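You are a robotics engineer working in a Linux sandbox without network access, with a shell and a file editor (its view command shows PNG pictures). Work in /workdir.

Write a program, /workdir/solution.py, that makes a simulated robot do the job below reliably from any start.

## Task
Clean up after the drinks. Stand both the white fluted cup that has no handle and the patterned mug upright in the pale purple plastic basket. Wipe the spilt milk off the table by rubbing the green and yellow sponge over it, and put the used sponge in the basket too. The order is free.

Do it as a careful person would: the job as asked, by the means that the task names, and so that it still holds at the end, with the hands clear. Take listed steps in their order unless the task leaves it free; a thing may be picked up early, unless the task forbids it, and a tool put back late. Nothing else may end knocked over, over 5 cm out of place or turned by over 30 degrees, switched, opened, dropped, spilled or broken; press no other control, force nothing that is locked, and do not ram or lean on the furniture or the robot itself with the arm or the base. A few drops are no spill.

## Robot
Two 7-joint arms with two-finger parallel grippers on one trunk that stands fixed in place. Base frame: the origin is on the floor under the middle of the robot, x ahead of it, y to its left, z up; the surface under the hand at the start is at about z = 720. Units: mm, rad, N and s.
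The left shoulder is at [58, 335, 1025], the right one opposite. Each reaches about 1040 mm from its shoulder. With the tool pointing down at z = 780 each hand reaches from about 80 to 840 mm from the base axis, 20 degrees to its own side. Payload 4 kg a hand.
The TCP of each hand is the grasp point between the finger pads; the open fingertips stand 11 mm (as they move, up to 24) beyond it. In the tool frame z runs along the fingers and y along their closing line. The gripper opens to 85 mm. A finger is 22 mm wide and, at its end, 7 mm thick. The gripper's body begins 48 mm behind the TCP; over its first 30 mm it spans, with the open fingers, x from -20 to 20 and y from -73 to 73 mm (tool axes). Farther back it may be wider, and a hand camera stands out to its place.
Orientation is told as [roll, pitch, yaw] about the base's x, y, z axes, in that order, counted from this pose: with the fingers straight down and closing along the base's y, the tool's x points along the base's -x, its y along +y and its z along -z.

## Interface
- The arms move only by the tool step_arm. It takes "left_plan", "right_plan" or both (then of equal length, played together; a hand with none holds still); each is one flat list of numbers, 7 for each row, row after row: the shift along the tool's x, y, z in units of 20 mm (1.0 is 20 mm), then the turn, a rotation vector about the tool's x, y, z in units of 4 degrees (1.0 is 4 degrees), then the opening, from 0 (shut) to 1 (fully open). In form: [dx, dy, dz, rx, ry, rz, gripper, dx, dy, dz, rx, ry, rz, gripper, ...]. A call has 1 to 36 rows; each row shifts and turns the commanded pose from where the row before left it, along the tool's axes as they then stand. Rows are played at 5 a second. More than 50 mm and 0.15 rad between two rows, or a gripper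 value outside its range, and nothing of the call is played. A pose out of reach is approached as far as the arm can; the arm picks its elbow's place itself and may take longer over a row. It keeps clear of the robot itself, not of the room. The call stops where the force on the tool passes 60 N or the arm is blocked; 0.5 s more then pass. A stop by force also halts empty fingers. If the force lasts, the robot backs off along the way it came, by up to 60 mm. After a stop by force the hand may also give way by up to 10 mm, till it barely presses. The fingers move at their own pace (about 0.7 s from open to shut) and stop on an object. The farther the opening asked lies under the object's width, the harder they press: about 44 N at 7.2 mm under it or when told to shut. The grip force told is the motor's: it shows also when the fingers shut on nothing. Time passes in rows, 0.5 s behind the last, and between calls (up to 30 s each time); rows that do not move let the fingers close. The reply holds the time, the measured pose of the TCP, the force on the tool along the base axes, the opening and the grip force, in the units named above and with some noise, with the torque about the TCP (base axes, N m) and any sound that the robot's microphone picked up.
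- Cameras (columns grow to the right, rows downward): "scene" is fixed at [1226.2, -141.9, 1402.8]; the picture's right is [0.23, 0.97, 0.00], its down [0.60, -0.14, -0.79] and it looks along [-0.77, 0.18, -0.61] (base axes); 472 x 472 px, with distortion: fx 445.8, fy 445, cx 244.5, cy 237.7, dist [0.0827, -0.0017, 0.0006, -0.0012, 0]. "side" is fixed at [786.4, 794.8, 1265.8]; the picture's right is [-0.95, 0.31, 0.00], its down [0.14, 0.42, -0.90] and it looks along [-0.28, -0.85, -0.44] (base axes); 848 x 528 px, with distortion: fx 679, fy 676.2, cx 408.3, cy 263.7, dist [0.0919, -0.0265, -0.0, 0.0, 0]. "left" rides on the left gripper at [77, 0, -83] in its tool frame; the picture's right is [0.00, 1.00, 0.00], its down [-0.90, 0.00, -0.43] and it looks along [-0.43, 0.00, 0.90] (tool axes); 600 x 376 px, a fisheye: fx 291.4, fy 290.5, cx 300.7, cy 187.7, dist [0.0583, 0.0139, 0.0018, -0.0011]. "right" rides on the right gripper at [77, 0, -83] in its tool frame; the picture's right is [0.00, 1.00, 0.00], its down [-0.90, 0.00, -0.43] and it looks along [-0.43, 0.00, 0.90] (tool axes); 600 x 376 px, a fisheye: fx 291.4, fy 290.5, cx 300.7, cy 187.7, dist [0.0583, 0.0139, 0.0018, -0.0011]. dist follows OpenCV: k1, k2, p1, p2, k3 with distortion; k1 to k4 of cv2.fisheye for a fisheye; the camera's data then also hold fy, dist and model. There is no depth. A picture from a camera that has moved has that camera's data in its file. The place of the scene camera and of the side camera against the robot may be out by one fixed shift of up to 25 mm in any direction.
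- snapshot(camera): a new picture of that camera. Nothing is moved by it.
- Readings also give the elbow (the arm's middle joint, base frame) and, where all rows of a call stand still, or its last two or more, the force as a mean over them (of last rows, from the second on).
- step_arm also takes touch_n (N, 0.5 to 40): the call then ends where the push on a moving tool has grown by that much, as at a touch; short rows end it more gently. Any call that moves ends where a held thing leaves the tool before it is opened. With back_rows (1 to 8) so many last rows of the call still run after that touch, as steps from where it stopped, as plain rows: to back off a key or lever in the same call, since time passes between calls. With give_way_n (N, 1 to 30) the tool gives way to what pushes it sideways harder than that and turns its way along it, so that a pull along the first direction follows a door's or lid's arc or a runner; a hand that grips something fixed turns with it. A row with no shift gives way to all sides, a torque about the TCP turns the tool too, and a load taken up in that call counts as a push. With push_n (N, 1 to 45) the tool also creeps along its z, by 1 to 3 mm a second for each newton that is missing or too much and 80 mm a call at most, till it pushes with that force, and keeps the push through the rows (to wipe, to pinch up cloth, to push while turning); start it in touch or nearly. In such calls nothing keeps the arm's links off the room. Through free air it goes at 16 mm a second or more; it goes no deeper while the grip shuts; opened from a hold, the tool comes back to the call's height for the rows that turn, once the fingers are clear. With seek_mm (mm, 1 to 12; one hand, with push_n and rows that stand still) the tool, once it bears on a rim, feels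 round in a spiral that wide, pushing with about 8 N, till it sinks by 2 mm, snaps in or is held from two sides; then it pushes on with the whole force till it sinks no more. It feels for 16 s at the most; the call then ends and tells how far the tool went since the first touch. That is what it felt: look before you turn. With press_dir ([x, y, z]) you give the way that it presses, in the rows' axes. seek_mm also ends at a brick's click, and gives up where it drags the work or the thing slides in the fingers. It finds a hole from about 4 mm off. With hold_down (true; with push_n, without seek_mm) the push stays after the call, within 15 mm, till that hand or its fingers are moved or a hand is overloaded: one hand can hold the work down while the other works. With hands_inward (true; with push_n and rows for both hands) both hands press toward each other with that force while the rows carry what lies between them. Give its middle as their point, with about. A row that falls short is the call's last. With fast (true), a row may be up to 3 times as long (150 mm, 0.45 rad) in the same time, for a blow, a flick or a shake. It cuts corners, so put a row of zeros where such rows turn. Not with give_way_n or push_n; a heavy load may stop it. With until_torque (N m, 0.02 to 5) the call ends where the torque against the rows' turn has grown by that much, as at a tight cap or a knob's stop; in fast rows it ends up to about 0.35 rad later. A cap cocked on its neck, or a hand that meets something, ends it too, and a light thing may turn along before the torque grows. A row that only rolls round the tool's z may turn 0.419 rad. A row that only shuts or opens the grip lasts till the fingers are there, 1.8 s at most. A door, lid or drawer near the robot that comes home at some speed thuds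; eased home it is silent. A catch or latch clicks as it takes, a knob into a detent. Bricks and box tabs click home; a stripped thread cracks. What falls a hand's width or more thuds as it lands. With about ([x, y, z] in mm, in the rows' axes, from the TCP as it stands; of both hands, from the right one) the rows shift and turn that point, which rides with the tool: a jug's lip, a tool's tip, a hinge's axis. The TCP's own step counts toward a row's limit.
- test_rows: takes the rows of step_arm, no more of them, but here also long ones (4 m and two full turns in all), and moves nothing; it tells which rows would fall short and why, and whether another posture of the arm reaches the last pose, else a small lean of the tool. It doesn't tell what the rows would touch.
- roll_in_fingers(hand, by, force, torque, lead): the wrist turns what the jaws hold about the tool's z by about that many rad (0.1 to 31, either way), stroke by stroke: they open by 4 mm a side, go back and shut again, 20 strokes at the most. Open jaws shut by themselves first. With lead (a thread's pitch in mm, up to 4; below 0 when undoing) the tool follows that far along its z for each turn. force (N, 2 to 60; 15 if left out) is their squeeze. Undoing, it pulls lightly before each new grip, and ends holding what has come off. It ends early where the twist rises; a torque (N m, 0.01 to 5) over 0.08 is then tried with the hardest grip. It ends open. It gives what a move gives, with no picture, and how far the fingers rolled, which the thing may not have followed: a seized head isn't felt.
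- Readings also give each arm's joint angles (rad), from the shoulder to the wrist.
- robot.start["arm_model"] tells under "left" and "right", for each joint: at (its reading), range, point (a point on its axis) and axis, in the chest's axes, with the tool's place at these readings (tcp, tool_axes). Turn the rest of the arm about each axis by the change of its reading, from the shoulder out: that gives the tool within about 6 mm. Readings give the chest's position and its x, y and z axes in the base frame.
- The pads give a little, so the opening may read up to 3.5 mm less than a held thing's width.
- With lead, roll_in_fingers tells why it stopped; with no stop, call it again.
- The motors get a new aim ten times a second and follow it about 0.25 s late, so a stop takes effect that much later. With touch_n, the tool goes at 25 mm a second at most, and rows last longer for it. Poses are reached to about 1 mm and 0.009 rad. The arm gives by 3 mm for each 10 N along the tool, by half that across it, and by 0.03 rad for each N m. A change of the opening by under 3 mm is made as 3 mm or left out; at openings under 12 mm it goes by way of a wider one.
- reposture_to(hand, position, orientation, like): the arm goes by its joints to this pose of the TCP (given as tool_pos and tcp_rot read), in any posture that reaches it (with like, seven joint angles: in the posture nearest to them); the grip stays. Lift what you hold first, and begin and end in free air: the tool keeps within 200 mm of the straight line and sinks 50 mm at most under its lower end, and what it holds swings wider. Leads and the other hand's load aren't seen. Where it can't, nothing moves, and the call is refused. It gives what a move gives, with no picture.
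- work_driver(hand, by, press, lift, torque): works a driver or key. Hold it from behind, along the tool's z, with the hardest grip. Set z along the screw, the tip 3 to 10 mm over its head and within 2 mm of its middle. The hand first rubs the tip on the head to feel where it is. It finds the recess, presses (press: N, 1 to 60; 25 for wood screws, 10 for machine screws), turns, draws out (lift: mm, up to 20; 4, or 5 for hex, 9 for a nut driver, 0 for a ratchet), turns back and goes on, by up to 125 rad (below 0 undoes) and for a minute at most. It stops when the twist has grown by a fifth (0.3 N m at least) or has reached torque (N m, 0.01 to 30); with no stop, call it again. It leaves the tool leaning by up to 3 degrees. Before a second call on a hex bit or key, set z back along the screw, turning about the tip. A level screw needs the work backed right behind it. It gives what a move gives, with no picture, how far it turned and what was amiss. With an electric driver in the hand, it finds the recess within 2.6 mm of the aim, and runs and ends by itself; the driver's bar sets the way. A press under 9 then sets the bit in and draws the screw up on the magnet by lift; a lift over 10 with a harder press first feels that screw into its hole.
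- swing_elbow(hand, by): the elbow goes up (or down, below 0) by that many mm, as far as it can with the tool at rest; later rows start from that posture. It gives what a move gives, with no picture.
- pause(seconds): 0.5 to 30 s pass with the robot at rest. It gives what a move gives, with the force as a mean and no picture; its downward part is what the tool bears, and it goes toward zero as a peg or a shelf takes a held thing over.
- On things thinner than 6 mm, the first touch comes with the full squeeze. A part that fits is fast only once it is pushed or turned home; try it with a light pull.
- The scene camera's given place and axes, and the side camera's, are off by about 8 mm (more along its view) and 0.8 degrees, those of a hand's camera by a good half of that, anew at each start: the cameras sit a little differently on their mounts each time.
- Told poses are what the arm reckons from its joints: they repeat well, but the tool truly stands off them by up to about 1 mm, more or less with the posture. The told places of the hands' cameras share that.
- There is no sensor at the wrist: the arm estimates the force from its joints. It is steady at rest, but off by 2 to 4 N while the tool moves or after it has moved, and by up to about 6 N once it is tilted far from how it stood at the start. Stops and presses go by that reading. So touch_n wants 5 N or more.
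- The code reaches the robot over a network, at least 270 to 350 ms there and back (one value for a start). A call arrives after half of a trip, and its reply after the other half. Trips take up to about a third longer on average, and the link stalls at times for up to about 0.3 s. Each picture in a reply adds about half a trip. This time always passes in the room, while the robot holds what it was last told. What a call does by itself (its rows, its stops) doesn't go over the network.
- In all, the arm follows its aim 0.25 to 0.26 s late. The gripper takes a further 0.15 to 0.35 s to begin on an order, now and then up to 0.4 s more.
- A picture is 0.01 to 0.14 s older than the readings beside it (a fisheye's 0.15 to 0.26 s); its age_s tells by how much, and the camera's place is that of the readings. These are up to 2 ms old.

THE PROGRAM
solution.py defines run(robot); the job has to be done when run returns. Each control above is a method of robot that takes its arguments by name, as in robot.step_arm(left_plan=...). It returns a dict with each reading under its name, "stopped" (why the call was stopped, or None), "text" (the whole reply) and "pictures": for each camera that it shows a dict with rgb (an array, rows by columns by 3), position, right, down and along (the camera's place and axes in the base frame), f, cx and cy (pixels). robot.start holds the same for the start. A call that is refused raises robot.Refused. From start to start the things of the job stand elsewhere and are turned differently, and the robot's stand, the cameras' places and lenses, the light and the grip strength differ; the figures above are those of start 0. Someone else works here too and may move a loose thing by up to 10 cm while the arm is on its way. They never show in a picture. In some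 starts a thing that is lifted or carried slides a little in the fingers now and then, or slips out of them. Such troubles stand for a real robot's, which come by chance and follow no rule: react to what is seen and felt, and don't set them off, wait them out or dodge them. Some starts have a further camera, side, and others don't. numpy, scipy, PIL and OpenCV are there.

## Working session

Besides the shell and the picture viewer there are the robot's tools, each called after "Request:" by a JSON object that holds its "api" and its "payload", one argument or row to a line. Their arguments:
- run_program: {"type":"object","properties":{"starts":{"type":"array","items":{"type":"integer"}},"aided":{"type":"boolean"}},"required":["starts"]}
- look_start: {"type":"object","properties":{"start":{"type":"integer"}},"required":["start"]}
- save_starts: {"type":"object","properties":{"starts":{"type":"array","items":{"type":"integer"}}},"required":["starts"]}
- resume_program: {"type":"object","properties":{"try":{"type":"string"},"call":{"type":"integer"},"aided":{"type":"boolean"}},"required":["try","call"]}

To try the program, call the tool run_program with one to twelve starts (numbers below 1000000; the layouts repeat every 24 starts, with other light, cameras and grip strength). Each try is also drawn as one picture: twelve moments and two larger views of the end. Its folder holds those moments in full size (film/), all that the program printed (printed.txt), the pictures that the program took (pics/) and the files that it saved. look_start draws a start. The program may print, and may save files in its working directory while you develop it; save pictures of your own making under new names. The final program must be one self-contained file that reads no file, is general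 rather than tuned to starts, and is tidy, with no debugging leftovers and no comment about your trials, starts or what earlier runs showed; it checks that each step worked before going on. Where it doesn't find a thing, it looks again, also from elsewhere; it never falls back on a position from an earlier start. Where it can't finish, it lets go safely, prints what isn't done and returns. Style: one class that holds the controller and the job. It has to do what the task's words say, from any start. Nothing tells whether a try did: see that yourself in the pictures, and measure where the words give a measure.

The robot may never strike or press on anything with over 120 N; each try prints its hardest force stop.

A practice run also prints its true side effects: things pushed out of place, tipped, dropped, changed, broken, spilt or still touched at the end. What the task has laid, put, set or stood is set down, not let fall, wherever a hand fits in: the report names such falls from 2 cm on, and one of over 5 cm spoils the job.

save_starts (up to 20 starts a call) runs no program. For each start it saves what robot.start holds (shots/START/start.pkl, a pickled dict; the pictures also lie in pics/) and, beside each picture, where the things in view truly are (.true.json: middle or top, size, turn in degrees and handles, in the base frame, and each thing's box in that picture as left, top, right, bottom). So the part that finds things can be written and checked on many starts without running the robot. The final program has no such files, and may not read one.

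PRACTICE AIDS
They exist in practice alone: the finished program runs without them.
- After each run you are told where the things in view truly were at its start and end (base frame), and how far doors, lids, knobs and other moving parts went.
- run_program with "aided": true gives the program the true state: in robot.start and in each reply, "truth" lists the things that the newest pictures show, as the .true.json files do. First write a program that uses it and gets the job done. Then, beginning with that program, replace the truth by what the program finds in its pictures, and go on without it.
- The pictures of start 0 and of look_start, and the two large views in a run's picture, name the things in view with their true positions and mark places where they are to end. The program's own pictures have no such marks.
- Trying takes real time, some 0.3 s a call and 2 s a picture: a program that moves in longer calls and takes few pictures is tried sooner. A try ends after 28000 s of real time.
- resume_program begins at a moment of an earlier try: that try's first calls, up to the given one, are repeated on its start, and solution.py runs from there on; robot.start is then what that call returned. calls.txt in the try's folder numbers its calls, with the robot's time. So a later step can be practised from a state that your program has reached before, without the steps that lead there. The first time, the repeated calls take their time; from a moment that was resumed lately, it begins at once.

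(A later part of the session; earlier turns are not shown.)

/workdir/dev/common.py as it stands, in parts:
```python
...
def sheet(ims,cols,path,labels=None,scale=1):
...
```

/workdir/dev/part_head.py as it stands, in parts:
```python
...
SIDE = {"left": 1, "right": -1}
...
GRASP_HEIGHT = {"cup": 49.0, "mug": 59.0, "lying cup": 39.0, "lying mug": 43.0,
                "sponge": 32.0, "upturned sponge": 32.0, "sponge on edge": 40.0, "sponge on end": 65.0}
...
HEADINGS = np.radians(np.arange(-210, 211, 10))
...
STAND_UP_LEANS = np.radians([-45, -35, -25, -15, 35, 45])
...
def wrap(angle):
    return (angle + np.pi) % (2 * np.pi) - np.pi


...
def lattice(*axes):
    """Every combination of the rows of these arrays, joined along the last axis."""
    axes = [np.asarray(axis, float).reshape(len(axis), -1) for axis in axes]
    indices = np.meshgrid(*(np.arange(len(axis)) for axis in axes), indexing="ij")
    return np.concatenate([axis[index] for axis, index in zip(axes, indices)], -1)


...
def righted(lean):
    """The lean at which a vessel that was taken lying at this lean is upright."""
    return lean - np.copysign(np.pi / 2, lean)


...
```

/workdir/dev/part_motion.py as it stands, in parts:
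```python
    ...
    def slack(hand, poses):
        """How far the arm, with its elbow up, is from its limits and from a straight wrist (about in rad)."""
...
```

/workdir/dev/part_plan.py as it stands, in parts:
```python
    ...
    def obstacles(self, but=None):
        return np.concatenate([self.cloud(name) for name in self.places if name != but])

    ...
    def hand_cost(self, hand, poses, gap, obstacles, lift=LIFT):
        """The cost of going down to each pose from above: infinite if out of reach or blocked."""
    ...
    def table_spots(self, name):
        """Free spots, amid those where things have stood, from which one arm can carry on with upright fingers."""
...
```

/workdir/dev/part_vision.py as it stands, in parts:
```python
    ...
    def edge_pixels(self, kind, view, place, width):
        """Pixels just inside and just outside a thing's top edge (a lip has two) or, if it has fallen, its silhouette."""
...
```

```bash
cd /workdir/dev; cat part_plan.py
```

```text
    # ------------------------------------------------------------------ planning

    @staticmethod
    def hand_spheres(gap):
        """The hand as spheres (x, y, z, radius) in the tool's frame."""
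        y, tip = gap / 2, np.sqrt(57.15 ** 2 - (gap / 2 - 4.9) ** 2) - 32
        finger = np.array([[7, y + 3.5, tip - 4, 4.5], [7, y + 3.5, tip - 16, 4.5], [7, y + 5, tip - 28, 6],
                           [6, y + 14, tip - 42, 9], [11, y + 24, tip - 52, 9], [9, y / 2 + 43, tip - 72, 11]])
        body = [[0, 0, -100, 39], [0, 45, -95, 22], [0, -45, -95, 22], [0, 0, -150, 44], [0, 0, -200, 48],
                [0, 0, -255, 48], [0, 0, -310, 55], [55, 0, -110, 22], [88, 0, -100, 30], [-52, 0, -115, 18]]
        return np.concatenate([finger * [a, b, 1, 1] for a in (1, -1) for b in (1, -1)] + [body])

    def obstacles(self, but=None):
        return np.concatenate([self.cloud(name) for name in self.places if name != but])

    def nearness(self, centres, radii, obstacles):
        """The cost of spheres (along the last but one axis) for coming near known things and the vaguer clutter."""
        costs = []
        for points in (obstacles, self.clutter):
            distance = cKDTree(points).query(centres, distance_upper_bound=np.max(radii) + 25)[0]
            costs.append(crowding((distance - radii).min(-1)))
        return costs[0] + np.minimum(costs[1], 6.0)

    def hand_cost(self, hand, poses, gap, obstacles, lift=LIFT):
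        """The cost of going down to each pose from above: infinite if out of reach or blocked."""
        slack = np.minimum(self.slack(hand, poses), self.slack(hand, shifted(poses, up=lift)))
        cost = np.where(slack < 0, np.inf, (np.maximum(0.3 - slack, 0) / 0.25) ** 2 + 4 * poses[..., 4] ** 2)
        valid = poses[np.isfinite(cost)]
        if len(valid):
            spheres = self.hand_spheres(gap)
            centres = valid[:, None, :3] + spheres[:, :3] @ np.swapaxes(tool_axes(valid), 1, 2)
            above_table = (centres[..., 2] - spheres[:, 3]).min(1) - TABLE
            swept = np.concatenate([centres + [0, 0, up] for up in (0, 22, 44)], 1)
            near = self.nearness(swept, np.tile(spheres[:, 3], 3), obstacles)
            cost[np.isfinite(cost)] += np.where(above_table < 2, np.inf, near)
        return cost

    def thing_cost(self, name, places, obstacles):
        return self.nearness(to_base(self.surface(self.kind[name])[::2], places), 0.0, obstacles)

    def in_basket(self, name, place=None):
        place = self.places.get(name) if place is None else place
        if place is None or "basket" not in self.places:
            return False
        return (np.abs(to_own(place, self.places["basket"])) < BASKET_FLOOR[:2]).all()

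    def foot_height(self, kind, place):
        if not self.in_basket(kind, place):
            return 0.0
        return BASKET_FLOOR[2] + (5.0 if kind in SPONGE else 0.0)

    def basket_spots(self, name):
        """Where a thing may be set down in the basket: vessels side by side at the bare end, the sponge opposite."""
        spots = lattice([-75, -55], [-20, 0, 20], [0]) if name == "sponge" else lattice([70, 80, 90], [-60, -51, 51, 60], [0])
        spots = to_base(spots.reshape(-1, 3), self.places["basket"])
        return spots + [0, 0, self.foot_height(name, spots[0])]

    def table_spots(self, name):
        """Free spots, amid those where things have stood, from which one arm can carry on with upright fingers."""
        hull = cv2.convexHull(np.float32(self.on_table))
        spots = np.array([spot for spot in plane(WORKSPACE, 30.0, 0.0).reshape(-1, 3)
                          if cv2.pointPolygonTest(hull, tuple(spot[:2]), True) > -20])
        taken = np.concatenate([self.obstacles(name), self.clutter] + ([] if self.milk is None else [self.milk]))
        room = np.minimum(cKDTree(taken[:, :2]).query(spots[:, :2])[0], 110)
        goal = self.milk.mean(0) if name == "sponge" and self.milk is not None else self.basket_spots(name).mean(0)
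        shoulders = SHOULDER[:2] * [[1, 1], [1, -1]]
        reach = np.maximum(np.linalg.norm(spots[:, None, :2] - shoulders, axis=-1),
                           np.linalg.norm(goal[:2] - shoulders, axis=-1) - 100).min(1)
        score = room - np.maximum(reach - 660, 0) - 0.03 * np.linalg.norm(spots - goal, axis=1)
        usable = (room > 55) & ~np.array([self.in_basket(name, spot) for spot in spots])
        return spots[usable][np.argsort(-score[usable])[:10]]

    def pick_options(self, hand, name):
        """Grasps by lean and by variant, with their costs."""
        kind, place, obstacles = self.kind[name], self.places[name], self.obstacles(name)
        if kind in LIP_HEIGHT:
            headings, skews, setbacks = lattice(HEADINGS, [0], [0]).reshape(-1, 3).T
        else:
            soft = (np.radians([-12, 0, 12]), [0, 18]) if kind in SPONGE else ([0], [0])
            headings, skews, setbacks = lattice(wrap(place[3]) + np.arange(-2, 3) * np.pi, *soft).reshape(-1, 3).T
        poses = lattice(LEANS, [place[:3] + [0, 0, GRASP_HEIGHT[kind]]], headings + skews)[:, 0][..., [1, 2, 3, 4, 0]]
        poses = shifted(poses, ahead=-setbacks, up=-4 * np.sin(poses[..., 4]) * (kind in SPONGE))
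        if kind == "mug":
            cloud = self.cloud(name)
            obstacles = np.concatenate([obstacles, cloud[np.linalg.norm(cloud[:, :2] - place[:2], axis=1) > 42]])
        cost = self.hand_cost(hand, poses, FULL_OPENING, obstacles) + setbacks / 18 + 7 * np.abs(skews)
        return poses, cost + 0.1 * np.abs(poses[..., 3] - self.pose[hand][3])

    def drop_options(self, hand, name, spots, leans, offset, turns):
        """Poses (by lean, spot and heading) that set a thing, whose foot is offset from the hand, on the spots;
        and their costs (by lean, turn, spot and heading) for the turns that it may have against the hand."""
        obstacles = self.obstacles(name)
        poses = shifted(lattice(leans, spots, HEADINGS)[..., [1, 2, 3, 4, 0]], *-np.asarray(offset))
        yaws = np.radians(np.arange(0, 360, 10))
        fit = self.thing_cost(name, lattice(spots, yaws), obstacles)
        if self.kind[name].startswith("lying"):
            fit += 2 + 2 * np.cos(yaws)
        index = np.int64(np.round((np.asarray(turns)[:, None] + HEADINGS) / yaws[1])) % len(yaws)
        return poses, self.hand_cost(hand, poses, FULL_OPENING, obstacles)[:, None] + np.moveaxis(fit[:, index], 1, 0)

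    def best_carry(self, options, limit=np.inf):
        """The hand and the grasp of the cheapest (cost, hand, grasp, release) with a way between the two, or None."""
        for cost, hand, pick, drop in sorted(options, key=lambda option: option[0]):
            if cost < limit and self.route(hand, shifted(pick, up=LIFT), shifted(drop, up=LIFT), True)[1]:
                return hand, pick
        return None

    def plan_transfer(self, name, spots, limit=np.inf):
        """The hand and the grasp with which a thing is best taken to one of the spots, or None."""
        options, offset = [], [0, 0, -GRASP_HEIGHT[self.kind[name]]]
        for hand in SIDE if len(spots) else ():
            picks, pick_cost = self.pick_options(hand, name)
            usable = np.isfinite(pick_cost).any(1)
            if not usable.any():
                continue
            picks, pick_cost, headings = picks[usable], pick_cost[usable], picks[0, :, 3]
            drops, cost = self.drop_options(hand, name, spots, LEANS[usable], offset, self.places[name][3] - headings)
            cost += pick_cost[..., None, None] + 0.2 * np.abs(headings[:, None, None] - HEADINGS) + 0.5 * (hand != self.active)
            for lean, pick, spot, drop in zip(*np.unravel_index(np.argsort(cost, None)[:60], cost.shape)):
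                options.append((cost[lean, pick, spot, drop], hand, picks[lean, pick], drops[lean, spot, drop]))
        return self.best_carry(options, limit)

    def plan_stand_up(self, name):
        """The hand and the grasp, leaning from the lip to the foot, with which a lying vessel is best stood up."""
        place, obstacles, spots, options = self.places[name], self.obstacles(name), self.table_spots(name), []
        for hand, lean in itertools.product(SIDE, STAND_UP_LEANS if len(spots) else ()):
            headings = wrap(place[3] + np.pi * (lean > 0)) + 2 * np.pi * np.arange(-1, 2)
            picks = lattice([place[:3] + [0, 0, GRASP_HEIGHT[self.kind[name]]]], headings, [lean]).reshape(-1, 5)
            drops = lattice(spots + [0, 0, GRASP_HEIGHT[name]], HEADINGS, [righted(lean)]).reshape(-1, 5)
            cost = np.add.outer(*(self.hand_cost(hand, poses, FULL_OPENING, obstacles) for poses in (picks, drops)))
            cost += 0.2 * np.abs(picks[:, 3:4] - drops[:, 3])
            for pick, drop in zip(*np.unravel_index(np.argsort(cost, None)[:20], cost.shape)):
                options.append((cost[pick, drop], hand, picks[pick], drops[drop]))
        return self.best_carry(options)

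    def plan_drop(self, spots, lean):
        """The pose in which the held thing is best set on one of the spots, or None."""
        if not len(spots):
            return None
        hand, start = self.active, self.pose[self.active]
        drops, cost = self.drop_options(hand, self.held, spots, [lean], self.hold[:3], self.hold[3:])
        drops, cost = drops.reshape(-1, 5), (cost[0, 0] + 0.2 * np.abs(HEADINGS - start[3])).ravel()
        for index in np.argsort(cost)[:60]:
            if np.isfinite(cost[index]) and self.route(hand, start, shifted(drops[index], up=LIFT), True)[1]:
                return drops[index]
        return None

    def wipe_options(self, hand, lean):
        """For each heading the strokes, along the fingers' closing line, that cover the milk, and their cost."""
        kind, obstacles, plans = self.kind["sponge"], self.obstacles("sponge"), []
        overhang = SPONGE[kind][0] - 28
        for heading in HEADINGS:
            centre = np.r_[at_height(self.milk[:, :2].mean(0), GRASP_HEIGHT[kind]), heading, lean]
            own = to_own(self.milk, centre)
            first, last = own[:, 0].min() + overhang, own[:, 0].max() - overhang
            lanes = np.linspace(first, last, int(abs(last - first) / 35) + 2)
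            ends = own[:, 1].min() + SPONGE[kind][1] - 30, own[:, 1].max() - SPONGE[kind][1] + 30
            plans.append(np.array([[shifted(centre, lane, end) for end in ends] for lane in lanes]))
        corners = np.array([plan[[0, -1]].reshape(4, 5) for plan in plans])
        cost = self.hand_cost(hand, corners, GRASP_OPENING[kind], obstacles)
        cost += self.thing_cost("sponge", corners[..., :4] - [0, 0, GRASP_HEIGHT[kind], 0], obstacles)
        return plans, cost.max(1)

    def plan_wipe_grasp(self):
        """The hand and the near-upright grasp of the sponge that serve best for wiping, or None."""
        best, best_cost = None, np.inf
        spots, offset = self.basket_spots("sponge"), [0, 0, -GRASP_HEIGHT[self.kind["sponge"]]]
        for hand in SIDE:
            picks, pick_cost = self.pick_options(hand, "sponge")
            for k, lean in enumerate(LEANS[LEANS <= WIPE_LEAN]):
                if pick_cost[k].min() < best_cost:
                    stowing = self.drop_options(hand, "sponge", spots, [lean], offset, [0])[1].min()
                    cost = pick_cost[k].min() + self.wipe_options(hand, lean)[1].min() + min(stowing, 5.0)
                    if cost < best_cost:
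                        best, best_cost = (hand, picks[k, pick_cost[k].argmin()]), cost
        return best

    def plan_hook(self):
        """The hand, the pose behind the sponge and the pose to which it is drawn from there, or None."""
        place, others = self.places["sponge"], self.obstacles("sponge")
        taken = cKDTree(np.concatenate([others, self.clutter] + ([] if self.milk is None else [self.milk]))[:, :2])
        best, best_cost = None, np.inf
        for hand in SIDE:
            shoulder = SHOULDER[:2] * [1, SIDE[hand]]
            for heading in np.radians(np.arange(-70, 71, 5)):
                own = to_own(self.cloud("sponge"), np.r_[place[:3], heading])
                behind = own[np.abs(own[:, 1]) < HOOK_OPENING / 2 + 9, 0].max() + 21
                starts = shifted(lattice([np.r_[place[:2], TABLE + 32, heading]], LEANS)[0], ahead=behind)
                cost = self.hand_cost(hand, starts, HOOK_OPENING, others, lift=50.0) + (behind - 54) / 5
                way = place[:2] - np.arange(0.0, 261, 20)[:, None] * unit(heading)
                room = np.minimum.accumulate(taken.query(way)[0])
                reach = np.linalg.norm(way - shoulder, axis=1)
                left = np.where(room > 62, np.maximum(reach - 660, 0) / 15 + crowding(room - 60), np.inf)[3:]
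                if cost.min() + left.min() < best_cost:
                    start = starts[cost.argmin()]
                    end = shifted(start, ahead=-20.0 * (left.argmin() + 3) - 10)
                    end[4] = next((lean for lean in LEANS if lean >= min(start[4], 0.25)
                                   and self.slack(hand, np.r_[end[:2], end[2] + LIFT, heading, lean]) > 0), start[4])
                    best, best_cost = (hand, start, end), cost.min() + left.min()
        return best
```

```bash
cd /workdir/dev; cat part_job.py; cat debug_tail.py
```

```text
    # ------------------------------------------------------------------ keeping track

    def locate(self, name, views, region, fallen=False):
        """Finds a thing anew in the views, if asked also fallen over, and notes its place; tells whether it is there."""
        kind, old = self.kind[name], self.places.get(name)
        place = None if old is None else self.fit(kind, views, old)[1]
        if place is None:
            detected = self.detect([name], views, region)
            if not detected and (fallen or kind != name):
                detected = self.detect(FALLEN[name], views, region)
            if not detected:
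                return False
            kind, place = detected
        if kind == "mug":
            yaw, clearness = self.handle_direction(views, place)
            place[3] = yaw if clearness > 0.2 or old is None else old[3]
        if kind == "basket" and old is None:
            place = self.bare_end(views, place)
        elif kind == "basket" and abs(wrap(place[3] - old[3])) > np.pi / 2:
            place[3] = wrap(place[3] + np.pi)
        if place is None:
            return False
        DEBUG(kind, place, None if old is None else place - old)
        self.kind[name], self.places[name] = kind, place
        return True

    def look_over(self, spot):
        """A view of a spot from above, with the hand that gets there most easily."""
        poses = lookout(lattice([at_height(spot[:2], 220.0)], HEADINGS, LEANS).reshape(-1, 5))
        cost = {hand: np.maximum(0.3 - self.slack(hand, poses), 0) * 5 + np.abs(poses[:, 4] - 0.25)
                + 0.1 * np.abs(poses[:, 3] - self.pose[hand][3]) for hand in SIDE}
        hand = min(cost, key=lambda hand: cost[hand].min())
        self.travel(hand, poses[cost[hand].argmin()])
        return self.look(hand)

    def find_from_near(self, name):
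        place = self.places.get(name)
        return place is not None and self.locate(name, [self.look_over(place)], around(place, 130.0))

    def survey(self, shift):
        """Looks over the whole table with both hands and finds everything."""
        first = not self.places
        views = [self.make_view(hand, self.robot.start["pictures"][hand]) for hand in SIDE] if first else []
        for hand in SIDE:
            self.rise(hand)
            self.attempt(self.untangle, hand)
        for x, y, z, heading, lean in ((600, 200, 1100, -90, 12), (690, 200, 1080, 0, 25), (430, 200, 1110, 0, 0)):
            self.go({hand: np.array([x, side * (y + shift), z - shift, *np.radians([side * heading, lean])])
                     for hand, side in SIDE.items()})
            views += [self.look(hand) for hand in SIDE]
        if first:
            self.calibrate(views)
            DEBUG("mount", *self.mount.values(), SAVE(self.mount))
        for name in FALLEN:
            if not self.locate(name, views, WORKSPACE, fallen=True) and not self.find_from_near(name):
                self.places.pop(name, None)
            elif name != "basket" and not self.in_basket(name):
                self.on_table.append(self.places[name][:2])
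        if self.find_milk(views):
            self.wiped = False
            self.on_table += list(self.milk[::20, :2])
        self.clutter = self.find_clutter(views)
        DEBUG("survey", self.milk is not None and self.milk.mean(0), len(self.clutter))

    def still_there(self, name, tolerance):
        """Looks at a thing from where the hand is, or else from above; tells whether the hand saw it in its place."""
        old = self.places[name]
        if not self.locate(name, [self.look(self.active)], around(old, 130.0)):
            if not self.find_from_near(name):
                raise RuntimeError(f"the {name} is not where it was")
            return False
        change = self.places[name] - old
        turn = 0.0 if self.kind[name] == "cup" else abs(np.sin(change[3]) if name == "sponge" else wrap(change[3]))
        return np.hypot(*change[:2]) < tolerance and turn < 0.25

    def check_basket(self):
        """Makes sure that the basket's rim is where it was, stepping aside if the held thing hides most of it."""
        hand, views = self.active, []
        for pose in shifted([self.pose[self.active]] * 4, ahead=[0, -130, 0, 0], left=[0, 0, 130, -130]):
            if not views or self.slack(hand, pose) > 0:
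                self.travel(hand, pose)
                views.append(self.look(hand))
                drops = self.edge_contrast("basket", views, self.places["basket"], 2.5)
                if np.isfinite(drops).any(0).mean() > 0.35:
                    break
        DEBUG("rim", len(views), np.isfinite(drops).any(0).mean(), self.agreement(drops))
        if np.isfinite(drops).sum() > 20 and self.agreement(drops) < 0.65:
            raise RuntimeError("the basket has been moved")

    def held_place(self, pose):
        return np.r_[shifted(pose, *self.hold[:3])[:3], pose[3] + self.hold[3]]

    def grips(self):
        if self.held == "sponge":
            return self.reading[self.active + "_gripper_force"] > 2.5
        return self.gap(self.active) > GRASP_OPENING[self.held] + 4

    # ------------------------------------------------------------------ handling

    def pick(self, name, plan):
        """Takes a thing with the grasp that plan() gives, planning anew whenever it turns out to have moved;
        tells whether there was a grasp."""
        for _ in range(5):
            choice = plan()
            if choice is None:
                return False
            (hand, grasp), kind, planned = choice, self.kind[name], self.places[name]
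            DEBUG("pick", kind, hand, grasp[:3], np.degrees(grasp[3:]))
            self.travel(hand, shifted(grasp, ahead=-70 * np.sin(grasp[4]), up=LIFT))
            if not self.still_there(name, 8.0) or self.kind[name] != kind:
                continue
            seen = grasp + np.r_[self.places[name][:2] - planned[:2], 0, 0, 0]
            self.move(hand, shifted(seen, up=100), shifted(seen, up=52), step=20.0)
            if not self.still_there(name, 6.0):
                continue
            grasp[:2] += self.places[name][:2] - planned[:2]
            self.move(hand, shifted(grasp, up=50))
            if self.feel(hand, grasp) > 5:
                raise RuntimeError(f"the fingers met something on their way to the {name}")
            self.set_opening(hand, GRASP_OPENING[kind])
            place = self.places.pop(name)
            turn = 0.0 if kind in SPONGE else place[3] - grasp[3]
            self.held, self.hold = name, np.r_[to_own(place, grasp)[0], 0, place[2] - self.pose[hand][2], turn]
            DEBUG("gripped", self.gap(hand), self.reading[hand + "_gripper_force"])
            if not self.grips():
                raise RuntimeError(f"the fingers missed the {name}")
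            self.rise(hand)
            return True
        raise RuntimeError(f"the {name} keeps moving")

    def release(self):
        hand, place = self.active, self.held_place(self.pose[self.active])
        self.places[self.held] = np.r_[place[:2], TABLE + self.foot_height(self.held, place), place[3]]
        self.held = None
        self.set_opening(hand, FULL_OPENING)
        self.rise(hand)

    def set_down(self, spots, lean=None):
        """Sets the held thing down on the best of the spots; tells whether one of them could be reached."""
        hand, name = self.active, self.held
        drop = self.plan_drop(spots, self.pose[hand][4] if lean is None else lean)
        if drop is None:
            return False
        DEBUG("drop", name, hand, drop[:3], np.degrees(drop[3:]))
        self.travel(hand, shifted(drop, up=LIFT))
        if self.in_basket(name, self.held_place(drop)):
            self.check_basket()
            self.travel(hand, shifted(drop, up=LIFT))
        short = self.feel(hand, shifted(drop, up=-10), 6.0) - 10
        DEBUG("touch", short, self.gap(hand), self.reading[hand + "_contact_force"])
        if short > 32:
            raise RuntimeError(f"the {name} met something on its way down")
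        self.release()
        self.still_there(name, 10.0)
        return True

    def bring_nearer(self, name):
        """Moves a thing on the table to where the hands can work with it."""
        limit = 7.0 if name == "sponge" and self.plan_hook() else np.inf
        if self.pick(name, lambda: self.plan_transfer(name, self.table_spots(name), limit)):
            if not self.set_down(self.table_spots(name)):
                raise RuntimeError(f"there is no room to set the {name} down")
        elif name != "sponge" or not self.hook_sponge():
            raise RuntimeError(f"the {name} is out of reach")

    def hook_sponge(self):
        """Draws the sponge nearer with the fingertips behind its far side; tells whether they can get there."""
        for _ in range(4):
            choice = self.plan_hook()
            if choice is None:
                return False
            hand, start, end = choice
            DEBUG("hook", hand, start[:3], np.degrees(start[3:]), end[:3], np.degrees(end[3:]))
            self.travel(hand, shifted(start, ahead=-100, up=LIFT))
            if not self.still_there("sponge", 5.0):
                continue
            self.opening[hand] = HOOK_OPENING
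            self.move(hand, shifted(start, up=50), step=25.0)
            if self.feel(hand, start) > 6:
                raise RuntimeError("the fingers met something behind the sponge")
            self.move(hand, end, step=12.0)
            self.move(hand, shifted(end, ahead=8, up=40), step=15.0)
            self.opening[hand] = FULL_OPENING
            self.move(hand, shifted(end, ahead=-60, up=LIFT))
            self.places["sponge"][:2] += (end - start)[:2]
            self.still_there("sponge", 5.0)
            return True
        raise RuntimeError("the sponge keeps moving")

    def stand_up(self, name):
        """Turns a lying vessel upright in the air and sets it on the table."""
        if not self.pick(name, lambda: None if self.kind[name] == name else self.plan_stand_up(name)):
            if self.kind[name] != name:
                self.bring_nearer(name)
            return
        lying = self.kind[name], self.hold
        self.kind[name], self.hold = name, np.array([0, 0, -GRASP_HEIGHT[name], 0])
        if not self.set_down(self.table_spots(name), righted(self.pose[self.active][4])):
            self.kind[name], self.hold = lying
            raise RuntimeError(f"there is no room to stand the {name} up")

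    def stow(self, name):
        """Puts a thing in the basket, by way of the table if no single grasp will do."""
        for relays in range(5):
            limit = 9.0 if relays == 0 else np.inf
            if self.kind[name].startswith("lying"):
                self.stand_up(name)
            elif not self.held and not self.pick(name, lambda: self.plan_transfer(name, self.basket_spots(name), limit)):
                self.bring_nearer(name)
            elif self.set_down(self.basket_spots(name)):
                return
            elif not self.set_down(self.table_spots(name)):
                break
        raise RuntimeError(f"found no way to take the {name} to the basket")

    def rub(self):
        """Presses the held sponge on the table and rubs it to and fro, lane by lane, over the whole spill."""
        hand = self.active
        plans, cost = self.wipe_options(hand, self.pose[hand][4])
        cost += 0.2 * np.abs(HEADINGS - self.pose[hand][3])
        if not np.isfinite(cost.min()):
            raise RuntimeError("the milk can't be reached with the sponge")
        lanes = shifted(plans[cost.argmin()], ahead=-self.hold[0])
        DEBUG("wipe", lanes[0, 0, :3], lanes[-1, -1, :3], np.degrees(lanes[0, 0, 3:]), len(lanes), cost.min())
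        self.travel(hand, shifted(lanes[0, 0], up=LIFT))
        if self.feel(hand, shifted(lanes[0, 0], up=3)) > 25:
            raise RuntimeError("the sponge met something above the milk")
        for near, far in lanes:
            strokes = np.array([near] * 2 + [far, far, near, near] * (WIPE_PASSES // 2))
            strokes[:, 2] = self.pose[hand][2]
            self.move(hand, *strokes, step=34.0, push_n=WIPE_FORCE, press_dir=(-tool_axes(near)[2]).tolist())
            DEBUG("stroke", self.pose[hand][:3], self.gap(hand), self.reading[hand + "_gripper_force"], self.reading[hand + "_contact_force"])
            if not self.grips():
                raise RuntimeError("the sponge left the fingers")
        return lanes.mean((0, 1))

    def wipe(self):
        """Rubs over the milk until none is seen and another round no longer changes how the table looks."""
        for _ in range(4):
            if self.pick("sponge", self.plan_wipe_grasp):
                break
            self.bring_nearer("sponge")
        else:
            raise RuntimeError("the sponge can't be held for wiping")
        hand, middle = self.active, self.rub()
        sides = shifted(lookout(shifted([middle] * 2, up=190)), left=[-190, 190])
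        slack = self.slack(hand, sides)
        sides, before = sides[slack >= min(slack.max(), 0.05)], None
        for _ in range(5):
            views = []
            for pose in sides:
                self.travel(hand, pose)
                views.append(self.look(hand))
            change = max(self.changed_area(*pair, self.milk) for pair in zip(before, views)) if before else np.inf
            DEBUG("change", change)
            if not self.find_milk(views) and change < 100:
                self.wiped = True
                return
            before = views
            self.rub()
        raise RuntimeError("some milk stays on the table")

    # ------------------------------------------------------------------ the job

    def undone(self):
        steps = [name for name in ("cup", "mug") if not self.in_basket(name) or self.kind[name] != name]
        if not self.wiped:
            return steps + ["milk", "sponge"]
        return steps + ([] if self.in_basket("sponge") else ["sponge"])

    def unseen(self, step):
        seen = {*self.places, self.held, None if self.milk is None else "milk"}
        return {"basket", step, "sponge" if step == "milk" else step} - seen

    def let_go(self):
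        """Sets down whatever is still held and frees the hand."""
        hand = self.active
        if self.held and self.grips() and not self.set_down(self.table_spots(self.held)):
            self.feel(hand, shifted(self.pose[hand], up=TABLE - self.held_place(self.pose[hand])[2] - 10), 6.0)
            self.release()
        self.held = None
        if hand:
            self.set_opening(hand, FULL_OPENING)
            self.rise(hand)

    def attempt(self, action, *arguments):
        try:
            action(*arguments)
            return True
        except (RuntimeError, self.robot.Refused) as trouble:
            print("Trouble:", trouble)
            DEBUG("TROUBLE", trouble)
            return False

    def run(self):
        """Looks, does what is left, and looks again, until nothing is left or only steps that failed too often."""
        failures = collections.Counter()
        for count in range(10):
            if not self.attempt(self.survey, 40.0 * (count % 3)):
                continue
            steps = [step for step in self.undone() if failures[step] < TRIES]
            if not steps:
                break
            for step in steps:
                if step == "sponge" and not self.wiped and failures["milk"] < TRIES:
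                    continue
                if self.unseen(step):
                    print("Can't see:", ", ".join(self.unseen(step)))
                    failures[step] += 1
                elif not (self.attempt(self.wipe) if step == "milk" else self.attempt(self.stow, step)):
                    failures[step] += 1
                    self.attempt(self.let_go) or self.attempt(self.let_go)
                    break
        self.attempt(self.park, SIDE)
        print("Not done: " + ", ".join(self.undone()) if self.undone() else "Done.")


def run(robot):
    CleanUp(robot).run()


import pickle
_LOG, _JOB, _LOOKS = [], [], []
FAULTS = {}
def DEBUG(*args):
    out = []
    for a in args:
        if isinstance(a, (np.ndarray, list, float, np.floating)):
            a = np.round(np.asarray(a, float), 1 if np.abs(a).max() > 7 else 2).tolist()
        out.append(str(a))
    _LOG.append('%5.1f ' % (_JOB[0].reading['time'] if _JOB else 0) + ' '.join(out))
def SAVE(mount):
    pickle.dump(mount, open('mount.pkl', 'wb')); return ''
class Logged(CleanUp):
    def look(self, hand):
        _LOOKS.append(dict(hand=hand, pose=self.pose[hand].copy(), gap=self.gap(hand), held=self.held, hold=self.hold, active=self.active, time=self.reading['time'],
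                           places={k: v.copy() for k, v in self.places.items()}, kind=dict(self.kind), milk=self.milk, clutter=self.clutter))
        return super().look(hand)
    def set_down(self, spots, lean=None):
        fault = FAULTS.pop(self.held, None)
        if fault:
            fault(self)
        return super().set_down(spots, lean)
    def rub(self):
        fault = FAULTS.pop('rub', None)
        if fault:
            fault(self)
        return super().rub()
def run(robot):
    job = Logged(robot); _JOB.append(job)
    try:
        job.run()
    finally:
        open('log.txt', 'w').write('\n'.join(_LOG) + '\n'); pickle.dump(_LOOKS, open('looks.pkl', 'wb'))
```

```bash
cd /workdir/dev; cat t12.py; cat replay.py; cat t6.py; cat edit.py lg.sh show.py film.py; ls ../runs ../runs/008_start18
```

```text
from replay import *
r=R('008_start18'); j=r.j
for n in FALLEN: j.locate(n,r.survey,WORKSPACE)
print(j.find_milk(r.survey)); j.places.pop('mug'); j.places.pop('cup'); S._LOG[:]=[l for l in S._LOG if 'patch' in l]
for ks in((75,76,79,80,82,83),):
    vs=[r.view(k) for k in ks]
    for n in FALLEN:
        t=time.time(); j.locate(n,vs,WORKSPACE,True); print(n,time.time()-t)
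j.on_table=[(580,234),(940,-112),(836,339),(600,100)]; j.clutter=j.find_clutter(vs)
for h in SIDE: j.pose[h]=np.array([430,200*SIDE[h],1110,0,0.])
t=time.time(); print(j.plan_stand_up('mug'),time.time()-t)
print('\n'.join(S._LOG))
import sys,time,pickle,os,types,re
from common import *
sys.path.insert(0,'/workdir'); sys.dont_write_bytecode=True
import solution as S
from solution import *
np.set_printoptions(suppress=True,linewidth=170,precision=2)
def pics(run):
    out={}
    for f in sorted(glob.glob(f'/workdir/runs/{run}/pics/*.png')):
        n,c=os.path.basename(f)[:-4].split('_')
        if c not in SIDE: continue
        p=json.load(open(f[:-4]+'.json')); p={k:np.array(v) if isinstance(v,list) else v for k,v in p.items()}
        p['rgb']=cv2.imread(f)[...,::-1].copy(); out[int(n) if int(n) else c]=(c,p)
    return out
class R:
    def __init__(s,run):
        s.j=CleanUp(types.SimpleNamespace(start=load(0))); s.p=pics(run); s.keys=list(s.p); s.run=run
        s.survey=[s.view(k) for k in s.keys[:8]]
        f=f'/workdir/runs/{run}/mount.pkl'
        if os.path.exists(f): s.j.mount=pickle.load(open(f,'rb'))
        else: s.j.calibrate(s.survey); pickle.dump(s.j.mount,open('/tmp/m.pkl','wb'))
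    def view(s,k,gap=85.):
        c,p=s.p[k]; s.j.reading=dict(s.j.reading); s.j.reading[c+'_finger_gap']=gap; return s.j.make_view(c,p)
def top(j,views,extra=()):
    import warnings; warnings.simplefilter('ignore')
    G=plane(WORKSPACE,2,0); L=[np.where(f>.99,g,np.nan) for g,f in(j.sample(w,G,'grey','free') for w in views)]
    im=np.dstack([np.nan_to_num(np.nanmedian(L,0)).astype(np.uint8)]*3)
    def put(P,col):
        for p in P:
            a,b=int((p[0]-WORKSPACE[0])/2),int((p[1]-WORKSPACE[2])/2)
            if 0<=a<im.shape[0] and 0<=b<im.shape[1]: im[a,b]=col(p)
    if j.milk is not None: put(j.milk,lambda p:(0,200,255))
    for n in j.places: put(j.cloud(n),lambda p:(0,255,0))
    for d in((0,0,0),(2,0,0),(0,2,0),(2,2,0)): put(j.clutter+d,lambda p:(255,int((p[2]-720)*2.1),0))
    return im
import sys,time,pickle,os,types
from common import *
sys.path.insert(0,'/workdir'); sys.dont_write_bytecode=True
import solution as S
from solution import *
np.set_printoptions(suppress=True,linewidth=170,precision=1)
def job(i):
    j=CleanUp(types.SimpleNamespace(start=load(i))); T=truth(i)
    t=T['plastic basket']; j.places['basket']=np.r_[t['centre'][:2],720,wrap(np.radians(t['yaw']-90))]
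    t=T['white fluted cup']; j.places['cup']=np.r_[t['centre'][:2],720,0.]
    t=T['patterned mug']; a=np.radians(t['yaw']); j.places['mug']=np.r_[t['centre'][:2]-17.5*unit(a),720,a]
    t=T['sponge']; c=np.array(t['corners'])[:,:2]; e=max([c[1]-c[0],c[2]-c[1]],key=np.linalg.norm); j.places['sponge']=np.r_[t['centre'][:2],720,np.arctan2(e[1],e[0])]
    j.on_table=[j.places[n][:2] for n in('cup','mug','sponge')]
    for h in SIDE: j.pose[h]=np.array([430,200*SIDE[h],1110,0,0.])
    return j,T
def f(p): return '(%.0f %.0f h%.0f l%.0f)'%(*p[:2],*np.degrees(p[3:]))
def sim_pick(j,n,hand,g):
    j.active=hand; j.pose[hand]=shifted(g,up=LIFT); pl=j.places.pop(n); j.held=n; j.hold=np.r_[to_own(pl,g)[0],0,pl[2]-g[2],0 if n=='sponge' else pl[3]-g[3]]
def sim_drop(j,spots):
    d=j.plan_drop(spots,j.pose[j.active][4])
    if d is None: return 'NODROP'
    c=j.drop_options(j.active,j.held,spots,d[4:],j.hold[:3],j.hold[3:])[1].min()
    j.places[j.held]=j.held_place(d); j.held=None; j.pose[j.active]=shifted(d,up=LIFT); return f(d)+' c%.1f'%c
if __name__=='__main__':
  for i in map(int,sys.argv[1:]) if len(sys.argv)>1 else range(24):
    j,T=job(i); o=[]; t0=time.time()
    m=np.array([590,-47.]) if i in(8,17,21,23) else np.array([570,100.])
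    G=plane(around(m,56),2,0).reshape(-1,3); j.milk=G[np.linalg.norm(G[:,:2]-m,axis=1)<54]; j.on_table+=list(j.milk[::20,:2])
    for n in('cup','mug'):
        c=j.plan_transfer(n,j.basket_spots(n),9.)
        if c is None:
            c=j.plan_transfer(n,j.table_spots(n)); 
            if c is None: o.append(n+' NONE'); continue
            sim_pick(j,n,*c); o.append('RELAY '+c[0][0]+f(c[1])+sim_drop(j,j.table_spots(n))); c=j.plan_transfer(n,j.basket_spots(n))
            if c is None: o.append(n+' NONE'); continue
        sim_pick(j,n,*c); o.append(n+' '+c[0][0]+f(c[1])+sim_drop(j,j.basket_spots(n)))
    c=j.plan_wipe_grasp()
    if c is None:
        h=j.plan_hook(); c=j.plan_transfer('sponge',j.table_spots('sponge'),7. if h else np.inf)
        if c: sim_pick(j,'sponge',*c); o.append('FETCH '+c[0][0]+f(c[1])+sim_drop(j,j.table_spots('sponge')))
        elif h: o.append('HOOK '+h[0][0]+f(h[1])+f(h[2])); j.places['sponge'][:2]+=(h[2]-h[1])[:2]
        c=j.plan_wipe_grasp()
    if c: sim_pick(j,'sponge',*c); o.append('sp '+c[0][0]+f(c[1])+sim_drop(j,j.basket_spots('sponge')))
    else: o.append('sponge NONE')
    print(i,*o,'%.0fs'%(time.time()-t0),flush=True)
def sub(f,a,b,n=1):
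    s=open(f).read(); assert s.count(a)>=1,(f,a); open(f,'w').write(s.replace(a,b) if n==0 else s.replace(a,b,n))
def between(f,a,b,new):
    s=open(f).read(); i=s.index(a); k=s.index(b,i) if b else len(s); open(f,'w').write(s[:i]+new+s[k:])
#!/bin/bash
# lg.sh run... : the log without the plain sightings
for r in "$@"; do echo "== $r"; grep -v '^.....\s\(basket\|cup\|mug\|sponge\|mount\|held\|patch\|detect\|joints\) ' /workdir/runs/$r/log.txt | tr -d '[],' | cut -c1-${W:-110}; done
import sys,cv2,glob
from common import sheet
# usage: show.py cols scale run:pic,pic ...
cols,scale=int(sys.argv[1]),float(sys.argv[2]); ims=[];lab=[]
for a in sys.argv[3:]:
    run,ps=a.split(':')
    for p in ps.split(','):
        f=glob.glob(f'/workdir/runs/{run}/pics/{int(p):03d}_*.png')[0]; ims.append(cv2.imread(f)[...,::-1]); lab.append(run+' '+p)
sheet(ims,cols,'/workdir/dev/a.png',lab,scale)
import sys,glob,cv2
from common import sheet
# film.py cols scale run:last|all ...
ims=[];lab=[]
for a in sys.argv[3:]:
    run,ks=a.split(':'); fs=sorted(glob.glob(f'/workdir/runs/{run}/film/*.png'))
    for k in (range(len(fs)) if ks=='all' else map(int,ks.split(','))): ims.append(cv2.imread(fs[k])[...,::-1]); lab.append(run[4:]+' '+fs[k].split('/')[-1][:-4])
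sheet(ims,int(sys.argv[1]),'/workdir/dev/a.png',lab,float(sys.argv[2]))
../runs:
003_start0
004_start7
005_start7
006_start0
006_start1
006_start10
006_start11
006_start2
006_start3
006_start4
006_start5
006_start6
006_start7
006_start8
006_start9
007_start0
007_start2
007_start3
007_start8
008_start0
008_start1
008_start12
008_start17
008_start18
008_start19
008_start21
008_start23
008_start4
008_start7

../runs/008_start18:
calls.txt
film
film.png
log.txt
mount.pkl
pics
printed.txt
solution.py
```

```bash
cd /workdir/dev; cat >> t12.py <<'E'
sp=j.table_spots('mug'); print(sp)
name='mug'; place, obstacles = j.places[name], j.obstacles(name)
for hand, lean in itertools.product(SIDE, STAND_UP_LEANS):
    headings = wrap(place[3] + np.pi * (lean > 0)) + 2 * np.pi * np.arange(-1, 2)
    picks = lattice([place[:3] + [0, 0, GRASP_HEIGHT[j.kind[name]]]], headings, [lean]).reshape(-1, 5)
    drops = lattice(sp + [0, 0, GRASP_HEIGHT[name]], HEADINGS, [righted(lean)]).reshape(-1, 5)
    print(hand, np.degrees(lean), j.slack(hand,picks), j.hand_cost(hand,picks,85.,obstacles), j.hand_cost(hand,drops,85.,obstacles).min())
ims=[]
for v in vs:
    im=v['rgb'].copy()
    px=j.edge_pixels(j.kind['mug'],v,place,0)[0]
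    c=px.mean(0).astype(int)
    im=cv2.resize(im,None,fx=3,fy=3,interpolation=cv2.INTER_CUBIC)
    for p in px: cv2.circle(im,(int(p[0]*3+1),int(p[1]*3+1)),1,(255,0,0),-1)
    im=cv2.copyMakeBorder(im,200,200,200,200,cv2.BORDER_CONSTANT); ims.append(im[c[1]*3+50:c[1]*3+350,c[0]*3+50:c[0]*3+350] if 0<c[0]<600 and 0<c[1]<376 else np.zeros((300,300,3),np.uint8))
sheet(ims,3,'a.png',['']*6,1)
E
python t12.py 2>&1 | tail -50
```

```text
True
basket 0.14417457580566406
cup 0.36737585067749023
mug 3.5430262088775635
sponge 0.146317720413208
None 0.09762811660766602
  0.0 patch [600.9, 101.5, 720.5] 1743 0.97 80.2
  0.0 patch [612.4, 406.4, 720.5] 9 -0.07 3.82
  0.0 patch [622.4, 364.8, 720.5] 29 0.19 9.3
  0.0 patch [652.2, 412.9, 720.5] 27 -0.09 7.6
  0.0 patch [728.9, 377.3, 720.5] 157 0.09 5.48
  0.0 basket [377.7, -50.8, 720.0, -1.5] [-0.1, 0.01, 0.0, 0.0]
  0.0 detect cup 0.99 [0.0, 0.99, 0.0, 0.0]
  0.0 cup [432.9, -119.1, 723.0, 0.0] None
  0.0 detect mug 0.0 [0.0, 0.0, 0.0, 0.0]
  0.0 detect lying mug 0.63 [0.63, 0.62, 0.0, 0.0, 0.0, 0.0]
  0.0 lying mug [723.8, 275.5, 720.0, -0.4] None
  0.0 sponge [835.0, 337.0, 720.0, 1.5] [0.75, -0.3, 0.0, -0.02]
[[710. 240. 720.]
 [680. 240. 720.]
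 [710. 210. 720.]
 [710. 270. 720.]
 [650. 240. 720.]
 [710. 300. 720.]
 [680. 210. 720.]
 [620. 240. 720.]
 [590. 240. 720.]
 [680. 270. 720.]]
left -45.0 [-3.99 -1.57 -3.38] [inf inf inf] 2.4674011002723395
left -35.0 [-3.97 -1.15 -3.39] [inf inf inf] 3.685870779419174
left -25.0 [-3.97 -0.7  -3.4 ] [inf inf inf] 5.148034394395375
left -14.999999999999998 [-3.97 -0.22 -3.4 ] [inf inf inf] 6.853891945200944
left 35.0 [-1.15 -1.15 -6.53] [inf inf inf] 3.685870779419174
left 45.0 [-1.57 -1.57 -6.52] [inf inf inf] 2.4674011002723395
right -45.0 [-4.75 -2.92 -2.92] [inf inf inf] 2.4674011002723395
right -35.0 [-4.74 -2.67 -2.67] [inf inf inf] 3.685870779419174
right -25.0 [-4.75 -2.42 -2.62] [inf inf inf] 5.148034394395375
right -14.999999999999998 [-4.77 -2.16 -2.6 ] [inf inf inf] 6.853891945200944
right 35.0 [-2.67 -2.67 -5.77] [inf inf inf] 3.685870779419174
right 45.0 [-2.92 -2.92 -5.76] [inf inf inf] 2.4674011002723395
```

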